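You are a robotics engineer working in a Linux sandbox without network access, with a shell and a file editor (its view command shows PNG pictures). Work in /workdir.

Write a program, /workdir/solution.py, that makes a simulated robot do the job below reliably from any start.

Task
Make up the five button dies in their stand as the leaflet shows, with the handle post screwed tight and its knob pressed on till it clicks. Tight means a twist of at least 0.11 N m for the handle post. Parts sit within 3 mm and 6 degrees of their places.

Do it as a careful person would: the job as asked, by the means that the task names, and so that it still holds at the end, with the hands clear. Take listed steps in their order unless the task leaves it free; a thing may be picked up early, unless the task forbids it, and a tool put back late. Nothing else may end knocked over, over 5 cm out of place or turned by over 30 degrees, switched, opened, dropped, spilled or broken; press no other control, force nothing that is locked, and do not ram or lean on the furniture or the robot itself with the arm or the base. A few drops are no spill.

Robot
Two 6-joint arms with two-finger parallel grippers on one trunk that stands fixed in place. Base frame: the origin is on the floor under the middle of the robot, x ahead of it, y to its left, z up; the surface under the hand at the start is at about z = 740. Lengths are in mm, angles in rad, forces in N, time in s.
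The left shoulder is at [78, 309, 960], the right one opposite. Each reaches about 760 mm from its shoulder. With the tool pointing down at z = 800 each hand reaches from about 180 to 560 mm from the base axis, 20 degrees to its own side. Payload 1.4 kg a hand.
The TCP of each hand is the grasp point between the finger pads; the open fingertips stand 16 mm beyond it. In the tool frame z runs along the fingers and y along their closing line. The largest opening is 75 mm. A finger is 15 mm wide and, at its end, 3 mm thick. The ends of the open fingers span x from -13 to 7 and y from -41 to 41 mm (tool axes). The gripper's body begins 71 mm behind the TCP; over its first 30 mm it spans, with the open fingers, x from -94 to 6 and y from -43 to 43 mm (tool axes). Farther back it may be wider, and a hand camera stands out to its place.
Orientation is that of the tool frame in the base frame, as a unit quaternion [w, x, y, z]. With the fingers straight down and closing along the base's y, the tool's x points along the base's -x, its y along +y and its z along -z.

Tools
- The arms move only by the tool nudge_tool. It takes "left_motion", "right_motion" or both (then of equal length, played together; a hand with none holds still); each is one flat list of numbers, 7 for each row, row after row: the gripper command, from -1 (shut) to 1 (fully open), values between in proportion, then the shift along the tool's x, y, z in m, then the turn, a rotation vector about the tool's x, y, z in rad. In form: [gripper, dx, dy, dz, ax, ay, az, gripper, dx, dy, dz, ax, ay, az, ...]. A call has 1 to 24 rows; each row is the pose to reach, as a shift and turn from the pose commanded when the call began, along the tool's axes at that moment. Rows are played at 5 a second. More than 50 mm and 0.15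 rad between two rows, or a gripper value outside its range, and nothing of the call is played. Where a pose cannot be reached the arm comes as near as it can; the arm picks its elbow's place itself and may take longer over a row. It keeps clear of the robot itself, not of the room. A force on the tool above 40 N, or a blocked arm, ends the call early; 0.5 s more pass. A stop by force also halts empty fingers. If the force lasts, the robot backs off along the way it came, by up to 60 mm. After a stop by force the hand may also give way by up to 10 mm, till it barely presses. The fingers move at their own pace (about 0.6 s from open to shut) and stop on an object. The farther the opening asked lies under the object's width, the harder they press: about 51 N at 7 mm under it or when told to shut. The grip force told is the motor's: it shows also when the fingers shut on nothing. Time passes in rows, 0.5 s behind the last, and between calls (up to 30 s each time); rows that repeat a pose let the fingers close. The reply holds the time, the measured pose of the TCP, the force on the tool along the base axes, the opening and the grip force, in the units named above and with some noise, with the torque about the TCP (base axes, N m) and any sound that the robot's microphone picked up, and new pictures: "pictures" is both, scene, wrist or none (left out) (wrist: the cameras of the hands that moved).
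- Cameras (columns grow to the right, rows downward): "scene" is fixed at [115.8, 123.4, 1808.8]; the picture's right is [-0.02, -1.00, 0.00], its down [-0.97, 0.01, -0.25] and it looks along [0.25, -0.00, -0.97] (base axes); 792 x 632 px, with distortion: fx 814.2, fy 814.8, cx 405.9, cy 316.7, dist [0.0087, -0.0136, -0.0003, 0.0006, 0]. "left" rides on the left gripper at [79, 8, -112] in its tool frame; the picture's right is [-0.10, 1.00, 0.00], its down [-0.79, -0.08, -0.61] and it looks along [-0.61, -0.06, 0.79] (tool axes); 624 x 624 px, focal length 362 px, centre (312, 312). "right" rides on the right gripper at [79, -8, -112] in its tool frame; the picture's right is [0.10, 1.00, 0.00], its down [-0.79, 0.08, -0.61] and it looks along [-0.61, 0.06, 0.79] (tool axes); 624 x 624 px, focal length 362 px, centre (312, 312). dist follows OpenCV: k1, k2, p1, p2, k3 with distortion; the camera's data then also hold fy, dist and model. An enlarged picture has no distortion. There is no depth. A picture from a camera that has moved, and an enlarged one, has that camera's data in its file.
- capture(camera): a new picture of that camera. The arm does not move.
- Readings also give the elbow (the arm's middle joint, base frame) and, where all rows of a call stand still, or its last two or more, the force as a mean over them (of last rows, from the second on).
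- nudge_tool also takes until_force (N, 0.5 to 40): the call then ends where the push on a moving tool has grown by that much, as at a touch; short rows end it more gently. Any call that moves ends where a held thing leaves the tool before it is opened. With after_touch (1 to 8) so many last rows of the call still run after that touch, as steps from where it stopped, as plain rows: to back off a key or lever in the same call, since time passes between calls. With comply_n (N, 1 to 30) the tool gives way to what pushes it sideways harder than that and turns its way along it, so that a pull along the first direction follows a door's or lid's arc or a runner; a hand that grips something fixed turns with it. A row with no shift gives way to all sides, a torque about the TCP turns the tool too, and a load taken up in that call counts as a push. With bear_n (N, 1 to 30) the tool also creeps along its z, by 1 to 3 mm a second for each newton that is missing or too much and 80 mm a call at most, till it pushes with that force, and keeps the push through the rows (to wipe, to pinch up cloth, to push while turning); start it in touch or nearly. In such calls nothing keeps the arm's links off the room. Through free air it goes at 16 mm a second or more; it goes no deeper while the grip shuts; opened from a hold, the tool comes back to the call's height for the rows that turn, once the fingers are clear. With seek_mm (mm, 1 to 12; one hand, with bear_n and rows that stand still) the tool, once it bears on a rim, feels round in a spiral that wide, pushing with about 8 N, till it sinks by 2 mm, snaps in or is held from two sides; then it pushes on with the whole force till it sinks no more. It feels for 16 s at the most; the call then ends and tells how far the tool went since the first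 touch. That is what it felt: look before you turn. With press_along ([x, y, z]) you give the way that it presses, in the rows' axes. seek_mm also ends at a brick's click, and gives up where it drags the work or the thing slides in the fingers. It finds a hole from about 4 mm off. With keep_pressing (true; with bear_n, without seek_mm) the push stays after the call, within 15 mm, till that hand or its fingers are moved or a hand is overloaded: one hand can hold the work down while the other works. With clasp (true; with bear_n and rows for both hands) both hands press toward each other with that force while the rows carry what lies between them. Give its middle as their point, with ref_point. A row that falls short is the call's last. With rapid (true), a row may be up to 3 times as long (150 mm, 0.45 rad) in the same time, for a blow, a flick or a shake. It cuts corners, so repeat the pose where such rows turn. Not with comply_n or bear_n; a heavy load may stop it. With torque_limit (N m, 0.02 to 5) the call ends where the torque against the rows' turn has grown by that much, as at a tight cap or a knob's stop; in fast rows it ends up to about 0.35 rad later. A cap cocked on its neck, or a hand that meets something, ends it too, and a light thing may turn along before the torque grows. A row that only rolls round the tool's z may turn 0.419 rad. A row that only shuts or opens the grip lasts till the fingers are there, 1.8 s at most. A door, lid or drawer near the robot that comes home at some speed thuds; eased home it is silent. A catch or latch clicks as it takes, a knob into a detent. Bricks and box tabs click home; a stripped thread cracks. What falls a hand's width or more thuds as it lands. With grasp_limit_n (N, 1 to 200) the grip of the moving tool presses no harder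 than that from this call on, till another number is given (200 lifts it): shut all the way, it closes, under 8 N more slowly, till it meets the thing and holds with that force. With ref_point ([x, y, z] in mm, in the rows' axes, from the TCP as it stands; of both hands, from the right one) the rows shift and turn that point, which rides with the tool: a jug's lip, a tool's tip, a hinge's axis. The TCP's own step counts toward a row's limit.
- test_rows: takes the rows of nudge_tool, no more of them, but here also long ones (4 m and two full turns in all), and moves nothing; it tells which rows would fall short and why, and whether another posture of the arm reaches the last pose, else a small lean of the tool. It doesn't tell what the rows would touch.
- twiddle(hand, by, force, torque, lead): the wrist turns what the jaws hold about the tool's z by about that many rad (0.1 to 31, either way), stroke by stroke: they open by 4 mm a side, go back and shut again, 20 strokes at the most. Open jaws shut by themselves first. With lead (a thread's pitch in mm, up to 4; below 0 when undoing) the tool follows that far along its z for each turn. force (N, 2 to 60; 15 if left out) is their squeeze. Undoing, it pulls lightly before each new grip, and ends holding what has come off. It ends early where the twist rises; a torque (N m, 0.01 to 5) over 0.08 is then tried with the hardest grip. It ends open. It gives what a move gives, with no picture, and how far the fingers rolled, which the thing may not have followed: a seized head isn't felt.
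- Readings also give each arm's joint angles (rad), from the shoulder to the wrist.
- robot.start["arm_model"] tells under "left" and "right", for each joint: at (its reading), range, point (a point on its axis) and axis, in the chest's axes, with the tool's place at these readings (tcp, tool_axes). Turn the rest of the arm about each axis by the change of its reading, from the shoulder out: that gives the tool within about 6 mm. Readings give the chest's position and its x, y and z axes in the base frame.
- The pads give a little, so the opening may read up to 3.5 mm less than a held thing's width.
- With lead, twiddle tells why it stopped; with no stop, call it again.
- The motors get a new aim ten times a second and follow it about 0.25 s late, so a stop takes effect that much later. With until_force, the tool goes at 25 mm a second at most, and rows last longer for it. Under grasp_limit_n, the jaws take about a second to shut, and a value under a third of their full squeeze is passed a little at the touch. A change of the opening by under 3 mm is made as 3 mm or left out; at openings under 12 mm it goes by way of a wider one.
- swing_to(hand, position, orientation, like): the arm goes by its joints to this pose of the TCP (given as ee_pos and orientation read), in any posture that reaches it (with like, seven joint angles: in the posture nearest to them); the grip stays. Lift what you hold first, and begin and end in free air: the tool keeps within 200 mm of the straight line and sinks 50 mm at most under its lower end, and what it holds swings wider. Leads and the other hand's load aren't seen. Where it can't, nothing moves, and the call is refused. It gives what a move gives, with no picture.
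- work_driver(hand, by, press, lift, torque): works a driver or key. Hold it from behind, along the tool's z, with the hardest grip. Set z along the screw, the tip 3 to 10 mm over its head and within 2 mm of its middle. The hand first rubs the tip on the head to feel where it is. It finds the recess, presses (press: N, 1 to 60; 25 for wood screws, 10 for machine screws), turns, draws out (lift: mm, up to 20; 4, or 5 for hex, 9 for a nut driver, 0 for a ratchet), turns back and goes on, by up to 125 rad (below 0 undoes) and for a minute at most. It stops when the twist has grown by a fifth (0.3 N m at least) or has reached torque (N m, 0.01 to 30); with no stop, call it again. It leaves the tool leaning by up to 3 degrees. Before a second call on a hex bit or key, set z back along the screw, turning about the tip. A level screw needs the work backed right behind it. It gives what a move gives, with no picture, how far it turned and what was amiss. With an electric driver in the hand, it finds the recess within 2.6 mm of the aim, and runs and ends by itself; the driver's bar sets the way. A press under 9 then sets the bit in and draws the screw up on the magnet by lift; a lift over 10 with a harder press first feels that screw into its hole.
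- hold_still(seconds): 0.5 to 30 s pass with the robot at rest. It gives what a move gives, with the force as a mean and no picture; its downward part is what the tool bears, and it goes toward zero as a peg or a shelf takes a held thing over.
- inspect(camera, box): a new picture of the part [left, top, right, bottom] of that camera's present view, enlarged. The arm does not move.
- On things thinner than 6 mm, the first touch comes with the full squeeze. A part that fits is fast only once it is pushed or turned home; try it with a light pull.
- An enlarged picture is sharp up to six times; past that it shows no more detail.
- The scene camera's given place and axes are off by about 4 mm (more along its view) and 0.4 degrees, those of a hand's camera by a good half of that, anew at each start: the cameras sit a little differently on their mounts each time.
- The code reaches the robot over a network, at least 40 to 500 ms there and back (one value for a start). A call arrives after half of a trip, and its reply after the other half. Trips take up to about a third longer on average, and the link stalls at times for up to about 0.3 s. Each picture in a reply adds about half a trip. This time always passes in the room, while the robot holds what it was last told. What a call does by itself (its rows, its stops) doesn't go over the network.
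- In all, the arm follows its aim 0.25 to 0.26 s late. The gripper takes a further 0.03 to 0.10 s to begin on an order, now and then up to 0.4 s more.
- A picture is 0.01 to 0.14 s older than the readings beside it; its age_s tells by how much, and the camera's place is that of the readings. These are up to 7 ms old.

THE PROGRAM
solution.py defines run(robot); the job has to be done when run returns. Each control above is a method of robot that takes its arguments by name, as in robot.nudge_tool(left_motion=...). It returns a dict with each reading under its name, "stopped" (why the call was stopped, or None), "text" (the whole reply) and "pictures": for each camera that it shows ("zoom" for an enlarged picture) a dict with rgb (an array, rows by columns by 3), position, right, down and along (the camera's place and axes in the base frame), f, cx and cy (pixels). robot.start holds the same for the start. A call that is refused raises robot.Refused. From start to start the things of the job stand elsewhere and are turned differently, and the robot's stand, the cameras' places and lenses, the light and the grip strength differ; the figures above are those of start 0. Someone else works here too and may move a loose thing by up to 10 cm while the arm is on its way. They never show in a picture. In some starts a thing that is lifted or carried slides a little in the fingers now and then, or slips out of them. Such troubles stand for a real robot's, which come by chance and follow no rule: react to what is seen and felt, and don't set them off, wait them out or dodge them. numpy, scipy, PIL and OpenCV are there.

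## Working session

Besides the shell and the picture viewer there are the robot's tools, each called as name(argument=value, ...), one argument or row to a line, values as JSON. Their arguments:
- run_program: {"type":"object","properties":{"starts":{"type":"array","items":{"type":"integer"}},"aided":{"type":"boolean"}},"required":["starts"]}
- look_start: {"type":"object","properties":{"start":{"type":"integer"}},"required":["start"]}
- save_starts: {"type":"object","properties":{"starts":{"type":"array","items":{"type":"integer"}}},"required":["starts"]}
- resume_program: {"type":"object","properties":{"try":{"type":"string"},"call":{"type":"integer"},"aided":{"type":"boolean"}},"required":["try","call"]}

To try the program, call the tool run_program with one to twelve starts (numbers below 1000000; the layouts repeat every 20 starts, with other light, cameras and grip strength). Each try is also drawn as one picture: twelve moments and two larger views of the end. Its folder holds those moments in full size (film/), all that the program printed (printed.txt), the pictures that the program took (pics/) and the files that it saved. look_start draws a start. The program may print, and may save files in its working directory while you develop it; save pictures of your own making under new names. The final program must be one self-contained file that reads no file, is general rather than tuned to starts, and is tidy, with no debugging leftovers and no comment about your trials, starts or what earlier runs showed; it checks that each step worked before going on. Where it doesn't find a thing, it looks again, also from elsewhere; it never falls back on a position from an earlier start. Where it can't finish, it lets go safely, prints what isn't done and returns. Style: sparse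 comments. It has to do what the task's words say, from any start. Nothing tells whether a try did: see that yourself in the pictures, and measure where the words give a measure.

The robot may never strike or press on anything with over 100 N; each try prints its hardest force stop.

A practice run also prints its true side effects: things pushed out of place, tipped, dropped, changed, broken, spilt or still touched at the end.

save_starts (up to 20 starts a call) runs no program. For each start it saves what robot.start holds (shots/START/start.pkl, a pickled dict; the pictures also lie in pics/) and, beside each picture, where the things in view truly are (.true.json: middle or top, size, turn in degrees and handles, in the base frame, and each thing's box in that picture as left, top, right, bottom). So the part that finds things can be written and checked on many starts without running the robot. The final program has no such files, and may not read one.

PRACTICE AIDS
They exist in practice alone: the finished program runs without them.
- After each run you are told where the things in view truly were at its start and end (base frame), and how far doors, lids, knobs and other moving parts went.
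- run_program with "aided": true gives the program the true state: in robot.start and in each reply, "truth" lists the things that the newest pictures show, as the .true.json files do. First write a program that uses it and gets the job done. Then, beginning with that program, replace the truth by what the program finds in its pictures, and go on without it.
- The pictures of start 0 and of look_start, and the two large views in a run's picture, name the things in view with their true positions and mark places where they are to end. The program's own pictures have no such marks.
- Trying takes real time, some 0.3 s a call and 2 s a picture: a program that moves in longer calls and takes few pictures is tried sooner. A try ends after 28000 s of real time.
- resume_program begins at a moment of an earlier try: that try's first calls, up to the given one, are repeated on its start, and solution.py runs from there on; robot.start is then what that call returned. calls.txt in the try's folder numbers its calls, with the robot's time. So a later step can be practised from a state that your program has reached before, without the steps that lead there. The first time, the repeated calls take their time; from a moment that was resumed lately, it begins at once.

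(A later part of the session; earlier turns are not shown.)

```bash
cd /workdir && ls && wc -l src/*.py && cat src/a_core.py src/b_shapes.py
```

```text
__pycache__
build.py
cal1.py
cal2.pkl
cal2.py
cal3.pkl
cal3.py
cal4.py
cal5.py
cpl.py
e1.py
e2.py
ed.py
kin.py
lg.py
m1.py
m2.py
m3.pkl
m3.py
m4.py
m5.py
m6.py
m7.py
mont.py
pics
replay.py
runs
shots
solution.py
src
start0
t1.py
t2.py
t3.py
t4.py
t5.py
v
  231 src/a_core.py
  152 src/b_shapes.py
  186 src/c_things.py
  229 src/d_world.py
  193 src/e_arm.py
  172 src/f_plan.py
  443 src/g_job.py
   68 src/z_debug.py
 1674 total
"""Makes up five button dies in their stand: post, anvils, sleeves, plungers, knob.

Every thing has an outline model that is fitted to the pictures. One Kalman filter holds the
places of the things and the error of each arm's readings, so each move is aimed by sight.
"""
import re
from itertools import islice

import cv2
import numpy as np
from scipy.linalg import block_diag
from scipy.ndimage import maximum_filter1d
from scipy.optimize import linear_sum_assignment
from scipy.spatial.transform import Rotation

DEG = np.pi / 180
UP = np.array([0.0, 0.0, 1.0])
TABLE = 740.0
PLATFORM = np.array([166.0, 0, 862])  # a point on the front edge of the robot's own platform
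TWIST = 0.11

# Ranges of log(red/green), log(blue/green) and log brightness, all relative to the table top.
COLOURS = {
    "table": ((-0.06, -0.07, -0.8), (0.06, 0.07, 0.6)),
    "pale": ((0.11, -0.02, -0.5), (0.26, 0.2, 1.5)),
    "ground": ((-0.05, -0.06, -0.6), (0.23, 0.18, 1.5)),
    "black": ((0.1, -0.05, -3), (0.42, 0.22, -0.3)),
    "blue": ((-0.4, 0.38, -3), (0.25, 1, 1)),
    "red": ((0.72, -0.1, -3), (1.8, 0.3, 1)),
    "green": ((-0.8, -0.55, -3), (-0.05, -0.15, 1)),
    "yellow": ((0.1, -1.4, -0.4), (0.38, -0.48, 1)),
    "brass": ((0.25, -1, -1.2), (0.52, -0.28, 1)),
    "beech": ((0.27, -0.42, -0.6), (0.46, -0.2, 1)),
    "walnut": ((0.36, -0.28, -1.3), (0.75, 0.02, 0.2)),
}


class Mishap(Exception):
    """A step went wrong and can be tried anew."""


class Unfinished(Exception):
    """The job cannot go on."""


def rot(v):
    return cv2.Rodrigues(np.asarray(v, float))[0]


def rotvec(R):
    return Rotation.from_matrix(R).as_rotvec()


def norm(v):
    return np.linalg.norm(v, axis=-1)


def unit(v):
    return v / (norm(v)[..., None] + 1e-12)


def wrap(a):
    return (a + np.pi) % (2 * np.pi) - np.pi


def polar(r, a, z=0.0):
    return np.stack(np.broadcast_arrays(r * np.cos(a), r * np.sin(a), z), -1).astype(float)


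def ring(r, z, count=8):
    return polar(r, np.arange(count) * 2 * np.pi / count, z)


def grid(*axes):
    return np.stack(np.meshgrid(*axes, indexing="ij"), -1).reshape(-1, len(axes)).astype(float)


def span(reach, step):
    return np.arange(-int(reach / step), int(reach / step) + 1) * step


def carry(lever):
    """Takes a twist about one point to the same twist about a point `lever` away."""
    T = np.eye(6)
    T[:3, 3:] = np.cross(np.eye(3), lever).T
    return T


def outside(*excesses):
    """Signed distance from a box, given how far each coordinate lies beyond it."""
    e = np.stack(np.broadcast_arrays(*excesses))
    return np.sqrt((np.maximum(e, 0) ** 2).sum(0)) + np.minimum(e.max(0), 0)


class Pose:
    def __init__(self, p=(0, 0, 0), R=None):
        self.p = np.array(p, float)
        self.R = np.eye(3) if R is None else np.array(R, float)

    def __matmul__(self, other):
        return Pose(self.p + self.R @ other.p, self.R @ other.R)

    def __call__(self, points):
        return np.asarray(points, float) @ self.R.T + self.p

    def inv(self):
        return Pose(-self.R.T @ self.p, self.R.T)

    def moved(self, d):
        """Shifted by d[:3] and, if given, turned by d[3:] about its own origin."""
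        return Pose(self.p + d[:3], rot(d[3:]) @ self.R if len(d) == 6 else self.R)

    def raised(self, height):
        return self.moved(height * UP)

    def minus(self, other):
        return np.r_[self.p - other.p, rotvec(self.R @ other.R.T)]

    def tilt(self):
        return np.arccos(np.clip(self.R[2, 2], -1, 1))


class Picture:
    """An image with its lens; `pose` has the camera's right, down and along as axes."""

    def __init__(self, data):
        self.rgb = np.asarray(data["rgb"], np.float32)
        self.h, self.w = self.rgb.shape[:2]
        self.f = float(data["f"])
        self.focal = np.array([self.f, data.get("fy") or self.f])
        self.centre = np.array([data["cx"], data["cy"]]) - 0.5
        self.dist = data.get("dist")
        axes = np.c_[data["right"], data["down"], data["along"]]
        self.pose = Pose(data["position"], Rotation.from_matrix(axes).as_matrix())
        self.blocked = np.zeros((self.h, self.w), np.uint8)
        logs = np.log(cv2.GaussianBlur(self.rgb, (0, 0), 0.8) + 12)
        self.tones = np.dstack([logs[..., 0] - logs[..., 1], logs[..., 2] - logs[..., 1], logs.mean(2)])
        self.cache = {}

    def balance(self, reference):
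        """Refers the colours to the table top, measured anew where enough of it shows."""
        a, b, light = self.tones[::4, ::4].reshape(-1, 3).T
        green = (a < -0.07) & (a + b < -0.18) & (b > -0.32) & (light > 4.2)
        if green.mean() > 0.06:
            reference = np.median([a[green], b[green], light[green]], 1)
        self.tones -= np.float32(reference)
        return reference

    def mask_platform(self):
        if self.pose.p[2] > PLATFORM[2] + 20:
            a, b, c = np.cross(PLATFORM + (4, 0, 0) - self.pose.p, (0, 1, 0)) @ self.pose.R
            u, v = np.arange(self.w) - self.centre[0], np.arange(self.h) - self.centre[1]
            self.blocked[a * u + b * v[:, None] + c * self.f < 0] = 2

    def project(self, points):
        q = (points - self.pose.p) @ self.pose.R
        xy = q[..., :2] / np.maximum(q[..., 2:], 1.0)
        if self.dist is not None:
            k1, k2, p1, p2 = self.dist[:4]
            x, y = xy[..., 0], xy[..., 1]
            r2 = np.minimum(x * x + y * y, 1.0)
            k = 1 + r2 * (k1 + k2 * r2)
            xy = np.stack([x * k + 2 * p1 * x * y + p2 * (r2 + 2 * x * x),
                           y * k + 2 * p2 * x * y + p1 * (r2 + 2 * y * y)], -1)
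        return xy * self.focal + self.centre

    def scale(self, point):
        """Pixels per millimetre at this point."""
        return self.f / max((point - self.pose.p) @ self.pose.R[:, 2], 80.0)

    def slope(self, points, normals, about):
        """Pixels moved along each image normal for a twist of the points about `about`."""
        q = (points - self.pose.p) @ self.pose.R
        along = -(normals * q[:, :2]).sum(1) / q[:, 2]
        G = (np.c_[normals, along] * (self.f / q[:, 2:])) @ self.pose.R.T
        return np.c_[G, np.cross(points - about, G)]

    def index(self, uv):
        return (np.clip(uv[..., 1] + 0.5, 0, self.h - 1).astype(int),
                np.clip(uv[..., 0] + 0.5, 0, self.w - 1).astype(int))

    def free(self, uv, level=0):
        inside = ((uv > 3) & (uv < (self.w - 4, self.h - 4))).all(-1)
        return inside & (self.blocked[self.index(uv)] <= level)

    def colour(self, uv, name):
        if name not in self.cache:
            low, high = np.float32(COLOURS[name])
            excess = np.maximum(np.maximum(low - self.tones, self.tones - high), 0) / np.float32((0.05, 0.05, 0.2))
            self.cache[name] = np.exp(-(excess ** 2).sum(2))
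        return self.cache[name][self.index(uv)]

    def gradients(self, blur, by_hue=False):
        """Colour gradients as the relative height of a step edge."""
        if (blur, by_hue) not in self.cache:
            smooth = cv2.GaussianBlur(self.rgb, (0, 0), blur)
            grey = smooth.mean(2, keepdims=True)
            mixed = 0.1 * grey + 2.5 * (smooth - grey) if by_hue else 0.58 * grey + 1.5 * (smooth - grey)
            scale = float(np.hypot(blur, 1.0)) * 2.5 / 8 / (cv2.GaussianBlur(grey, (0, 0), 2 * blur + 1)[..., None] + 35)
            self.cache[blur, by_hue] = [cv2.Sobel(mixed, cv2.CV_32F, dx, 1 - dx) * scale for dx in (1, 0)]
        return self.cache[blur, by_hue]

    def edges(self, uv, normals, reach, by_hue=False):
        """For each point: offset along its normal to the likeliest edge within reach, and its quality."""
        blur = 1.4 if by_hue or reach > 4.5 else 0.8
        t = span(reach + 1.2 * blur, 0.6 * blur)
        probes = np.float32(uv[:, None] + t[None, :, None] * normals[:, None])
        gx, gy = (cv2.remap(g, probes, None, cv2.INTER_LINEAR, borderMode=cv2.BORDER_REPLICATE)
                  for g in self.gradients(blur, by_hue))
        nx, ny = normals[:, :1, None], normals[:, 1:, None]
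        across = norm(gx * nx + gy * ny)
        aligned = np.maximum(across - 1.5 * norm(gy * nx - gx * ny), 0)[:, 1:-1]
        a, b, c = across[:, :-2], across[:, 1:-1], across[:, 2:]
        quality = aligned ** 2 / (aligned ** 2 + 0.07 ** 2) * ((b > a) & (b >= c))
        offset = t[1:-1] + 0.6 * blur * np.clip(0.5 * (a - c) / np.minimum(a - 2 * b + c, -1e-9), -1, 1)
        best = np.argmax(quality * b ** 0.3 * np.exp(-(offset / reach) ** 2), 1)
        rows = np.arange(len(uv))
        return offset[rows, best], quality[rows, best]

    def evidence(self, uv, normals, spread):
        """How well an edge of this direction shows within about `spread` pixels."""
        if ("evidence", spread) not in self.cache:
            gx, gy = self.gradients(0.8 if spread < 5 else 1.4)
            xx, yy, xy = (gx * gx).sum(2), (gy * gy).sum(2), (gx * gy).sum(2)
            angle, power = np.arctan2(2 * xy, xx - yy), np.hypot(xx - yy, 2 * xy)
            disc = cv2.getStructuringElement(cv2.MORPH_ELLIPSE, (spread, spread))
            maps = [power / (power + 0.1 ** 2) * np.maximum(np.cos(angle - k * np.pi / 4), 0) ** 3 for k in range(8)]
            self.cache["evidence", spread] = np.stack(
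                [cv2.GaussianBlur(cv2.dilate(np.float32(m), disc), (0, 0), 0.3 + 0.35 * spread) for m in maps])
        k = np.rint(np.arctan2(normals[..., 1], normals[..., 0]) * 8 / np.pi).astype(int) % 8
        return self.cache["evidence", spread][(k,) + self.index(uv)]


class Solid:
    """A turned solid. Rows of the profile: radius, height, and whether that circle shows as a line."""

    def __init__(self, profile, bore=0.0, at=(0, 0, 0)):
        self.profile = np.array(profile, float)
        self.at = np.array(at, float)
        r, z = self.profile[:, 0], self.profile[:, 1]
        self.radius, self.height = r.max(), z.max()
        self.faces = unit(np.c_[np.diff(z), -np.diff(r)])
        self.tubes = np.array([(bore, min(r[i], r[i + 1]), z[i], z[i + 1])
                               for i in range(len(r) - 1) if z[i + 1] > z[i] + 0.3])

    def lines(self, eye, spacing):
        """Points and tangents of the outline and creases as seen from `eye`."""
        eye = eye - self.at
        rho, phi = np.hypot(eye[0], eye[1]) + 1e-6, np.arctan2(eye[1], eye[0])
        r, z, marked = self.profile.T
        count = np.where(r > 0, np.clip(2 * np.pi * r / spacing, 16, 120), 0).astype(int)
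        i = np.repeat(np.arange(len(r)), count)
        a = (np.arange(len(i)) - np.repeat(np.cumsum(count) - count, count)) * 2 * np.pi / count[i]
        toward = np.c_[rho * np.cos(a - phi) - r[i], eye[2] - z[i]]
        below = (self.faces[np.maximum(i - 1, 0)] * toward).sum(1) > 0
        above = (self.faces[np.minimum(i, len(r) - 2)] * toward).sum(1) > 0
        keep = (below != above) | (below & (marked[i] > 0))
        points, tangents = [polar(r[i], a, z[i])[keep]], [polar(1.0, a + np.pi / 2)[keep]]
        for k, (nr, nz) in enumerate(self.faces):
            c = (r[k] - nz * (eye[2] - z[k]) / nr) / rho if nr > 0.05 else 2.0
            if abs(c) < 1:
                n = int(np.hypot(r[k + 1] - r[k], z[k + 1] - z[k]) * rho / norm(eye) / spacing + 0.5)
                for side in (1, -1) if n else ():
                    ends = polar(r[k:k + 2], phi + side * np.arccos(c), z[k:k + 2])
                    points.append(ends[0] + np.outer((np.arange(n) + 0.5) / n, ends[1] - ends[0]))
                    tangents.append(np.tile(unit(ends[1] - ends[0]), (n, 1)))
        return np.concatenate(points) + self.at, np.concatenate(tangents)

    def hides(self, points, eye, grow):
        p = points - self.at
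        d = eye - points
        d[:, 2] = np.where(np.abs(d[:, 2]) < 1e-6, 1e-6, d[:, 2])
        inner, outer, z0, z1 = self.tubes.T
        ta = np.clip((z0 - grow - p[:, 2:]) / d[:, 2:], 0, 1)
        tb = np.clip((z1 + grow - p[:, 2:]) / d[:, 2:], 0, 1)
        t0, t1 = np.minimum(ta, tb), np.maximum(ta, tb)
        A, B, C = ((u[:, :2] * v[:, :2]).sum(1)[:, None] for u, v in ((d, d), (d, p), (p, p)))
        nearest = np.clip(-B / (A + 1e-9), t0, t1)
        near, first, last = (A * t * t + 2 * B * t + C for t in (nearest, t0, t1))
        past_bore = (np.maximum(first, last) > (inner - grow) ** 2) | (inner == 0)
        return ((t1 > t0) & (near < (outer + grow) ** 2) & past_bore).any(1)

    def distance(self, points):
        p = points - self.at
        return outside(np.hypot(p[:, 0], p[:, 1]) - self.radius, -p[:, 2], p[:, 2] - self.height)


class Wire:
    """Straight edges along a path."""

    def __init__(self, path):
        self.path = np.array(path, float)

    def lines(self, eye, spacing):
        a, b = self.path[:-1], self.path[1:]
        count = np.clip(norm(b - a) / spacing, 1, 30).astype(int)
        i = np.repeat(np.arange(len(a)), count)
        t = np.concatenate([(np.arange(n) + 0.5) / n for n in count])
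        return a[i] + t[:, None] * (b - a)[i], unit(b - a)[i]

    def hides(self, points, eye, grow):
        return np.zeros(len(points), bool)


class Tray(Wire):
    HALF, RIM, FLOOR = np.array([151.2, 126.2]), 11.4, 4.0

    def __init__(self):
        a, b = self.HALF
        super().__init__([(x, y, self.RIM) for x, y in ((a, -b), (a, b), (-a, b), (-a, -b), (a, -b))])

    def lines(self, eye, spacing):
        """The rim's outer edge, without the round corners and the sides whose outer wall shows."""
        points, tangents = super().lines(eye, spacing)
        facing = (np.cross(tangents, UP) * unit(eye - points)).sum(1)
        straight = (self.HALF - np.abs(points[:, :2])).max(1) > 15
        points[facing > 0, 2] = 0
        keep = straight & ((facing < 0.05) | (eye[2] > 600))
        return points[keep], tangents[keep]

    def beyond(self, points):
        return outside(*(np.abs(points[:, :2]) - self.HALF).T)

    def distance(self, points):
        return outside(np.abs(self.beyond(points) + 2.5) - 2.5, points[:, 2] - self.RIM)


class Leaflet(Wire):
    """A board that leans back from its lower edge."""
    HALF, LENGTH, LEAN = 210.0, 302.0, 30 * DEG
    SLOPE = np.array([np.sin(LEAN), 0, np.cos(LEAN)])
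    FACE = np.array([-np.cos(LEAN), 0, np.sin(LEAN)])

    def __init__(self):
        corners = [(0, 1), (0, -1), (1, -1), (1, 1), (0, 1)]
        super().__init__([self.point(up * self.LENGTH, side * self.HALF) for up, side in corners])

    def point(self, up, side):
        return up * self.SLOPE + (0, side, 2)

    def hides(self, points, eye, grow):
        behind, before = -(points @ self.FACE), max(eye @ self.FACE, 1.0)
        hit = points + (eye - points) * (np.maximum(behind, 0) / (np.maximum(behind, 0) + before))[:, None]
        return (behind > 4) & (np.abs(hit[:, 1]) < self.HALF + grow) & (hit @ self.SLOPE < self.LENGTH + grow)

    def distance(self, points):
        return outside(points @ self.FACE, np.abs(points[:, 1]) - self.HALF, points @ self.SLOPE - self.LENGTH)


DIES = {"black": 19.0, "blue": 16.5, "red": 14.0, "green": 11.5, "yellow": 9.5}
SIZED, FASTENED = ("anvil", "sleeve"), ("post", "knob")
SOCKETS = {colour: polar(64.1, -72 * DEG * i) for i, colour in enumerate(DIES)}

DISC = Solid([(0, 5, 0), (97, 5, 0), (97, 21.8, 0), (94.8, 24, 0), (0, 24, 0)])
STUD = Solid([(3.8, 24, 0), (3.8, 37, 1), (3, 38, 0), (0, 38, 0)])
POST = Solid([(0, 0, 0), (12.8, 0, 1), (12.8, 15, 0), (13, 15.01, 1), (13, 62, 0), (9.5, 76, 0), (11.1, 88, 1),
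              (5, 88, 1), (5, 99, 0), (4, 100, 1), (0, 100, 0)])
KNOB = Solid([(0, 0, 0), (13, 0, 0), (19, 6, 0), (20, 12.5, 0), (19.5, 18, 0), (15.3, 25.5, 0), (6.6, 29.7, 0), (0, 30, 0)])

# A finger's silhouette in the tool frame, with y counted outward from half the opening.
FINGER = np.array([(7.7, 23.5, -52.5), (6.8, 7.4, -11.6), (6.6, 2.6, 16), (5.3, 0.5, 16.8), (-4.8, 0.5, 16.9),
                   (-15.4, 0.2, 4.3), (-31.1, 1.2, -13.2), (-41.4, 1.7, -25.9)])
FINGER_ROOT = np.array([(9, 3, -62), (9, 25, -62), (-70, 2, -62), (-70, 25, -62)])


def socket(colour):
    r = DIES[colour]
    return Solid([(r + 8.5, 24.1, 1), (r + 5, 24.1, 1), (r + 5, 37.5, 0), (r + 4.5, 38, 1), (r - 1.6, 38, 1),
                  (r - 2.7, 36.9, 1), (r - 2.7, 24.1, 0)], bore=r - 2.7, at=SOCKETS[colour])


def anvil(r):
    return Solid([(0, 0, 0), (r - 3, 0, 1), (r - 3, 12, 0), (r, 12, 1), (r, 27, 1), (r - 1, 28, 1),
                  (r - 2.1, 28, r < 12), (0, 28, 0)])


def sleeve(r):
    return Solid([(r + 0.3, 0, 0), (r + 4.2, 0, 1), (r + 4.2, 29.5, 1), (r + 3.7, 30, 0), (r + 1.35, 30, 1),
                  (r + 0.3, 28.85, 1), (r + 0.3, 0, 0)], bore=r + 0.3)


def plunger(r):
    return Solid([(0, 0, 0), (r, 0, 1), (r, 20, 0), (r + 3, 20, 1), (r + 3, 33, 0), (r, 37, 1), (0, 37, 0)])
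```

```bash
cd /workdir && cat src/c_things.py
```

```text
def sigmas(across, up, tilt, turn):
    return np.array([across, across, up, tilt * DEG, tilt * DEG, turn * DEG])


class Belief:
    """Mean and covariance of all the corrections to poses."""

    def __init__(self):
        self.x, self.P = np.zeros(0), np.zeros((0, 0))

    def grow(self, count):
        self.x = np.r_[self.x, np.zeros(count)]
        self.P = block_diag(self.P, np.zeros((count, count)))
        return np.arange(len(self.x) - count, len(self.x))

    def copy(self):
        return self.x.copy(), self.P.copy()

    def fade(self, block, keep, spread):
        """Keeps a share of what is known about these entries and adds new doubt."""
        self.x[block] *= keep
        self.P[block] *= keep
        self.P[:, block] *= keep
        self.P[block, block] += np.square(spread)


class Body:
    """A frame whose pose in its parent is uncertain by a twist that the belief holds."""

    def __init__(self, belief):
        self.belief, self.block = belief, belief.grow(6)
        self.parent, self.base = None, Pose()

    def local(self):
        return self.base.moved(self.belief.x[self.block])

    def pose(self):
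        return self.parent.pose() @ self.local() if self.parent else self.local()

    def motion(self, point):
        """How the belief's entries move this body, as a twist about the point."""
        M = self.parent.motion(point) if self.parent else np.zeros((6, len(self.belief.x)))
        R = self.parent.pose().R if self.parent else np.eye(3)
        M[:, self.block] += carry(point - self.pose().p) @ block_diag(R, R)
        return M

    def put(self, pose, spread, parent=None):
        self.parent, self.base = parent, pose
        self.belief.fade(self.block, 0, spread)

    def loosen(self, spread):
        self.belief.fade(self.block, 1, spread)

    def attach(self, parent):
        """Hands the body to another parent; its pose and the doubt about it stay."""
        pose, frame = self.pose(), parent.pose() if parent else Pose()
        M = self.motion(pose.p) - (parent.motion(pose.p) if parent else 0)
        T = np.eye(len(self.belief.x))
        T[self.block] = block_diag(frame.R.T, frame.R.T) @ M
        self.belief.P = T @ self.belief.P @ T.T
        self.belief.x[self.block] = 0
        self.parent, self.base = parent, frame.inv() @ pose


class Thing(Body):
    """Something in the room. Swatches are points of known colour; slack is the model's own error."""
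    behind_fingers = True

    def __init__(self, belief, name, shapes, radius, swatches=(), turns=(0,), slack=0.05):
        super().__init__(belief)
        self.name, self.shapes, self.radius = name, shapes, radius
        self.swatches, self.turns, self.slack = swatches, np.array(turns), slack
        self.middle = np.zeros(3)
        self.placed = self.known = False

    def put(self, pose, spread, parent=None):
        super().put(pose, spread, parent)
        self.placed = self.known = True

    def distance(self, points):
        local = self.pose().inv()(points)
        return np.min([shape.distance(local) for shape in self.shapes], 0)


class Part(Thing):
    """Goes to `seat` in the stand, the last `depth` mm guided; the fingertips hold it `hold` above its foot."""

    def __init__(self, belief, kind, colour, shape, swatch, seat, depth, hold):
        around = ("ground", ring(shape.radius + 9, 0, 12), 0.35)
        super().__init__(belief, f"{colour} {kind}".strip(), [shape], max(shape.radius, shape.height / 2),
                         [swatch + (0.55,), around])
        self.kind, self.colour, self.shape = kind, colour, shape
        self.seat, self.depth, self.hold = seat, depth, hold
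        self.width = 2 * shape.radius
        self.middle = shape.height / 2 * UP
        self.votes, self.entered = np.zeros(len(DIES)), False


def make_parts(belief):
    """The parts in the leaflet's order."""
    shaft = np.concatenate([ring(6, z, 4) for z in (40, 60, 85)])
    parts = [Part(belief, "post", "", POST, ("beech", shaft), 24 * UP, 14, 32)]
    parts += [Part(belief, "anvil", c, anvil(r), ("pale", ring(0.6 * r, 28)), SOCKETS[c] + 26 * UP, 12, 18)
              for c, r in DIES.items()]
    parts += [Part(belief, "sleeve", c, sleeve(r), ("brass", ring(r + 2.4, 30)), SOCKETS[c] + 38 * UP, 16, 11)
              for c, r in DIES.items()]
    parts += [Part(belief, "plunger", c, plunger(r), (c, ring(0.8 * r, 35)), SOCKETS[c] + 54 * UP, 14, 19)
              for c, r in DIES.items()]
    return parts + [Part(belief, "knob", "", KNOB, ("walnut", ring(12, 24)), 112 * UP, 12, 7)]


def make_stand(belief):
    bands = [(c, SOCKETS[c] + ring(r + 6.8, 24, 10), 0.0) for c, r in DIES.items()]
    swatches = [("walnut", np.r_[ring(88, 24, 16), ring(25, 24, 4)], 0.3)] + bands
    return Thing(belief, "stand", [DISC, STUD] + [socket(c) for c in DIES], 97, swatches, np.arange(0, 360, 6) * DEG)


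def make_tray(belief):
    tray = Tray()
    edge = tray.lines(1000 * UP, 45)[0]
    swatches = [("pale", ring(112, 4, 16), 0.35), ("pale", edge * (0.92, 0.9, 0.4), 0.35),
                ("table", edge * (1.1, 1.12, 0), 0.2)]
    return Thing(belief, "tray", [tray], 195, swatches, span(45, 3) * DEG, slack=0.4)


def make_leaflet(belief):
    board = Leaflet()
    sides = np.linspace(-200, 200, 9)
    face = np.array([board.point(up, side) for up in (60, 140, 220) for side in sides[2:-2]])
    margin = np.array([board.point(10, side) for side in sides] +
                      [board.point(up, side) for up in (60, 120, 180, 240) for side in (-202, 202)])
    swatches = [("pale", face, 0.2), ("pale", margin, 0.4), ("table", grid([-14], sides, [0]), 0.3),
                ("table", grid([20, 50, 80], [-300, -260, 260, 300], [0]), 0.2)]
    leaflet = Thing(belief, "leaflet", [board], 260, swatches, span(45, 2) * DEG, slack=4.0)
    leaflet.middle = board.point(board.LENGTH / 2, 0)
    return leaflet


class View:
    """The part of a thing's outline that a picture would show."""

    def __init__(self, picture, thing, pose, others=(), spacing=5.0, whole=False):
        self.picture, self.thing, self.pose, eye = picture, thing, pose, picture.pose.p
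        self.middle = pose(thing.middle)
        self.scale = picture.scale(self.middle)
        own_eye = pose.inv()(eye)
        lines = [shape.lines(own_eye, spacing / self.scale) for shape in thing.shapes]
        points, tangents = (np.concatenate(column) for column in zip(*lines))
        shown = ~np.any([shape.hides(points, own_eye, -0.35) for shape in thing.shapes], 0)
        points, tangents = pose(points[shown]), tangents[shown] @ pose.R.T
        uv = picture.project(points)
        shown = picture.free(uv, 0 if thing.behind_fingers else 1) | whole
        sight = self.middle - eye
        for other, other_pose in others:
            aside = other_pose(other.middle) - eye
            aside -= sight * np.clip(aside @ sight / (sight @ sight), 0, 1)
            if other is not thing and shown.any() and norm(aside) < 1.4 * (thing.radius + other.radius):
                back = other_pose.inv()
                for shape in other.shapes:
                    shown &= ~shape.hides(back(points), back(eye), -0.35 if other.behind_fingers else 0.8)
        self.share = shown.sum() / max(len(shown), 1)
        self.points, self.uv = points[shown], uv[shown]
        along = unit(picture.project(self.points + 0.1 * tangents[shown]) - self.uv)
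        self.normals = np.c_[along[:, 1], -along[:, 0]]
        self.slope = picture.slope(self.points, self.normals, pose.p)
        self.usable = len(self.uv) >= 10

    def edges(self, reach):
        """Offsets to the picture's edges and their quality; a tray is told from the table by hue."""
        wide = 2 if reach > 2 and self.thing.radius > 60 else 1
        return self.picture.edges(self.uv, self.normals, reach * wide, self.thing.name == "tray")

    def match(self):
        """The share of the outline that lies on edges."""
        if not self.usable:
            return 0.0
        offset, quality = self.edges(1.5)
        return float(np.mean(quality * np.exp(-(offset / 1.7) ** 2)))

    def absent(self):
        """Whether the picture shows clearly that the thing is not there."""
        if self.thing.name == "stand":
            return self.share > 0.15 and self.scale > 0.9 and self.match() < 0.45
        return self.share > 0.5 and self.scale > 0.9 and self.match() < 0.3
```

```bash
cd /workdir && cat src/d_world.py
```

```text
class World:
    """All things, where they are believed to be, and how pictures correct that."""
    AREA = (110, 720), (-620, 820)
    SEEN, FOUND = 0.3, 0.42

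    def __init__(self):
        self.belief = Belief()
        self.stand, self.leaflet = make_stand(self.belief), make_leaflet(self.belief)
        self.trays = [make_tray(self.belief) for _ in range(2)]
        self.parts = make_parts(self.belief)
        self.furniture = [self.stand, self.leaflet] + self.trays
        self.things = self.furniture + self.parts

    def floor(self, points):
        height = np.full(len(points), TABLE)
        for tray in self.trays:
            if tray.placed:
                height[tray.shapes[0].beyond(tray.pose().inv()(points)) < 0] += Tray.FLOOR
        return height

    def poses(self):
        return [(t, t.pose()) for t in self.things if t.known and (t.parent is not self.stand or self.stand.known)]

    def views(self, picture, camera, things):
        picture.pose, poses = camera.pose(), self.poses()
        views = []
        for thing in things:
            pose = thing.pose()
            uv = picture.project(pose(thing.middle))
            margin = 1.5 * thing.radius * picture.scale(pose(thing.middle))
            if thing.radius > 60 or (-margin < uv[0] < picture.w + margin and -margin < uv[1] < picture.h + margin):
                view = View(picture, thing, pose, poses)
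                if view.usable:
                    view.motion = thing.motion(pose.p) - camera.motion(pose.p)
                    views.append(view)
        return views

    def solve(self, picture, prior, views, offsets, weights, tolerance=None):
        """One Kalman step from the prior; each view may be off as a whole by its own small error."""
        belief, errors = self.belief, []
        for view in views:
            sight = view.middle - picture.pose.p
            depth = sight * 0.3 / (view.thing.radius * view.scale)
            shift = 0.25 / view.scale + view.thing.slack
            errors.append(block_diag(shift ** 2 * np.eye(3) + np.outer(depth, depth),
                                     (shift / view.thing.radius) ** 2 * np.eye(3)))
        M = np.concatenate([view.motion for view in views])
        PM = belief.P @ M.T
        S, expected = M @ PM + block_diag(*errors), M @ (prior - belief.x)
        twists = np.zeros((len(views), 6))
        for _ in range(4 if tolerance else 1):
            blocks, pulls = [], []
            for view, offset, weight, twist in zip(views, offsets, weights, twists):
                if tolerance:
                    weight = weight / (1 + ((offset - view.slope @ twist) / tolerance) ** 2)
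                blocks.append(view.slope.T @ (view.slope * weight[:, None]))
                pulls.append(view.slope.T @ (weight * offset))
            H = block_diag(*blocks)
            gain = np.linalg.inv(np.eye(len(S)) + H @ S)
            step = gain @ (np.concatenate(pulls) - H @ expected)
            twists = (expected + S @ step).reshape(-1, 6)
        belief.x = prior + PM @ step
        P = belief.P - PM @ gain @ H @ PM.T
        return (P + P.T) / 2

    @staticmethod
    def doubt(view, P):
        """Pixels by which the outline may be off."""
        return np.sqrt(((view.slope @ (view.motion @ P @ view.motion.T)) * view.slope).sum(1).max())

    @staticmethod
    def slide(picture, views, reach, spread, turn=0.0, zoom=0.0):
        """Slides, turns and scales outlines as one; returns the offsets of the best fit and its score."""
        uv, normals = (np.concatenate([getattr(v, name) for v in views]) @ (1, 1j) for name in ("uv", "normals"))
        centre, few = uv.mean(), slice(None, None, len(uv) // 200 + 1)
        step = spread / (1.5 * np.abs(uv - centre).mean())
        shifts = grid(*[span(reach, max(1.0, spread / 2 - 0.5))] * 2)
        best = (-1.0, uv)
        for a, s in grid(span(turn, step), span(zoom, step)):
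            factor = np.exp(s + 1j * a)
            moved = centre + (uv - centre) * factor
            points, directions = (np.c_[z.real, z.imag][few] for z in (moved, normals * factor))
            scores = picture.evidence(points + shifts[:, None], directions[None], spread).mean(1)
            scores *= 1 - 0.12 * (norm(shifts) / reach) ** 2
            if scores.max() > best[0]:
                best = scores.max(), moved + shifts[scores.argmax()] @ (1, 1j)
        offsets = ((best[1] - uv) * normals.conj()).real
        return np.split(offsets, np.cumsum([len(v.uv) for v in views])[:-1]), best[0]

    def align(self, picture, camera, things, together=True):
        """Fits camera and things to the picture; returns their views."""
        prior, P = self.belief.x.copy(), self.belief.P
        views = self.views(picture, camera, things)
        for _ in range(2 if together else 0):
            fixed = [v for v in views if v.thing.behind_fingers]
            doubt = np.median([self.doubt(v, P) for v in fixed]) if fixed else 0
            if doubt > 2:
                spread, along = 7 if doubt > 12 else 5 if doubt > 5 else 3, picture.pose.R[:, 2]
                C = np.mean([v.motion @ P @ v.motion.T for v in fixed], 0)
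                zoom = np.sqrt(along @ C[:3, :3] @ along) * np.mean([v.scale for v in fixed]) / picture.f
                turn = np.sqrt(along @ camera.motion(picture.pose.p)[3:] @ P @ camera.motion(picture.pose.p)[3:].T @ along)
                offsets, _ = self.slide(picture, fixed, min(3.5 * doubt + 4, 90), spread, 2.2 * turn, 2 * zoom)
                P = self.solve(picture, prior, fixed, offsets, [np.full(len(o), 0.1 / spread ** 2) for o in offsets])
                views = self.views(picture, camera, things)
        if views:
            slid = [self.slide(picture, [v], min(3 * self.doubt(v, P) + 4, 30), 3) for v in views]
            weights = [np.full(len(o), 0.03 * np.clip((score - 0.2) / 0.2, 0, 1)) for (o,), score in slid]
            self.solve(picture, prior, views, [o for (o,), _ in slid], weights, 4.0)
            views = self.views(picture, camera, things)
        for reach in (5, 4, 3, 2, 2):
            if views:
                found = [view.edges(reach) for view in views]
                weights = [2 * quality * np.clip((quality.mean() - 0.25) / 0.15, 0, 1) for _, quality in found]
                P = self.solve(picture, prior, views, [offset for offset, _ in found], weights, reach / 2.5)
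                views = self.views(picture, camera, things)
        self.belief.P = P if views else self.belief.P
        return views

    def settle(self, picture, thing, pose, others):
        """Slides and turns a thing on the table until its outline fits; returns the last view."""
        others = others + [(t, pose @ t.local()) for t in self.parts if t.parent is thing]
        for reach in (6, 4, 3, 2, 2):
            view = View(picture, thing, pose, others, 4.0)
            if not view.usable:
                break
            offset, quality = view.edges(reach)
            A, weight = view.slope[:, [0, 1, 5]], quality / (1 + (2 * offset / reach) ** 2)
            x, y, turn = np.linalg.solve(A.T @ (A * weight[:, None]) + np.diag([0.3, 0.3, 100]), A.T @ (weight * offset))
            pose = pose.moved([x, y, 0, 0, 0, turn])
        return view

    def candidates(self, picture, thing, others):
        """Views of the likeliest places for a thing that stands on the table or in a tray."""
        big = thing.radius > 60
        step = thing.radius / 25 if big else 2.5
        places = grid(np.arange(*self.AREA[0], step), np.arange(*self.AREA[1], step), [TABLE])
        places = places[picture.free(picture.project(places + (0 if big else thing.middle)), 2 if big else 0)]
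        if not big:
            places[:, 2] = self.floor(places)
        for other, pose in others:
            if big or other not in self.trays:
                places = places[other.distance(places + 10 * UP) > (-5 if big else thing.shape.radius - 5)]
            if other is self.leaflet:
                places = places[~other.shapes[0].hides(pose.inv()(places), pose.inv()(picture.pose.p), 20)]
        turns, tints = np.zeros(len(places)), np.zeros(len(places))

        def pixels(points):
            c, s = np.cos(turns)[:, None], np.sin(turns)[:, None]
            x, y, z = points.T
            return picture.project(places[:, None] + np.stack([c * x - s * y, s * x + c * y, z + 0 * c], -1))

        for k, (colour, points, least) in enumerate(thing.swatches):
            uv = pixels(points)
            shown = picture.free(uv)
            tint = (picture.colour(uv, colour) * shown).sum(1) / np.maximum(shown.sum(1), 0.6 * len(points))
            keep = tint >= least
            places, turns, tints = places[keep], turns[keep], (tints + tint / len(thing.swatches))[keep]
            if k == 0:
                places, tints = np.repeat(places, len(thing.turns), 0), np.repeat(tints, len(thing.turns))
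                turns = np.tile(thing.turns, keep.sum())
        best = np.argsort(-tints)[:4000 if big else None]
        places, turns, tints = places[best], turns[best], tints[best]
        scores = np.zeros(len(places))
        tiles = np.unique(np.c_[places[:, :2] // (300 if big else 50), turns], axis=0, return_inverse=True)[1].ravel()
        for tile in np.unique(tiles):
            members = np.flatnonzero(tiles == tile)
            centre = places[members].mean(0)
            view = View(picture, thing, Pose(centre, rot(turns[members[0]] * UP)), (), 14.0 if big else 6.0, True)
            if view.usable:
                uv = picture.project(view.points + (places[members] - centre)[:, None])
                spread = int(np.clip(1.5 * step * view.scale, 3, 9)) | 1
                shown = picture.free(uv)
                evidence = picture.evidence(uv, view.normals[None], spread) * shown
                scores[members] = evidence.sum(1) / np.maximum(shown.sum(1), 0.75 * len(view.uv))
        scores *= tints
        views = []
        while len(views) < 6 and len(scores) and scores.max() > 0.1:
            i = scores.argmax()
            view = self.settle(picture, thing, Pose(places[i], rot(turns[i] * UP)), others)
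            view.score = view.match() * min(1, 0.15 + view.share) * min(1, 0.3 + tints[i])
            views.append(view)
            scores[norm(places - places[i]) < 0.6 * thing.radius] = 0
        return views

    def search(self, picture, wanted):
        """Finds wanted things in a picture whose pose is known; returns those that it found."""
        found = []
        for thing in (t for t in self.furniture if t in wanted):
            others = [(t, pose) for t, pose in self.poses() if t is not thing]
            views = [v for v in self.candidates(picture, thing, others) if v.score > self.FOUND
                     and all(norm(v.middle - pose(t.middle)) > 200 for t, pose in others if t in self.furniture)]
            if views:
                thing.put(max(views, key=lambda v: v.score).pose, sigmas(15, 0.1, 0.05, 5))
                found.append(thing)
        others = self.poses()
        views = [v for part in self.parts if part in wanted for v in self.candidates(picture, part, others)]
        self.last = views  # dbg
        for view in sorted(views, key=lambda v: -v.score):
            part = view.thing
            taken = any(t.distance(view.middle[None])[0] < part.shape.radius - 5 for t in found if t in self.parts)
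            if view.score > self.FOUND + 0.1 * (part.kind not in ("anvil", "knob")) and part not in found and not taken:
                part.put(view.pose, sigmas(15, 0.15, 0.2, 0))
                part.votes = np.zeros(len(DIES))
                found.append(part)
        return found

    def sizes(self, kind):
        return [part for part in self.parts if part.kind == kind]

    def vote(self, view):
        """Anvils and sleeves differ in nothing but size, so each size is tried on them in several pictures."""
        part = view.thing
        if part in self.parts and part.kind in SIZED and not part.parent and view.share > 0.7:
            others = [(t, pose) for t, pose in self.poses() if t is not part]
            if part.votes.max() < 4:
                part.votes += [self.settle(view.picture, t, view.pose, others).match() for t in self.sizes(part.kind)]

    def rename(self):
        """Deals out the names of the loose anvils and sleeves by their votes."""
        for kind in SIZED:
            loose = [i for i, part in enumerate(self.sizes(kind)) if not part.parent and part.behind_fingers]
            parts = [self.sizes(kind)[i] for i in loose]
            votes = np.reshape([part.votes[loose] * part.known for part in parts], (len(parts),) * 2)
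            states = [{key: vars(part)[key] for key in ("block", "base", "placed", "known", "votes")} for part in parts]
            for old, new in zip(*linear_sum_assignment(votes + 0.01 * np.eye(len(parts)), maximize=True)):
                if old != new: note("rename", parts[old].name, parts[new].name, states[old]["votes"])  # dbg
                vars(parts[new]).update(states[old])
```

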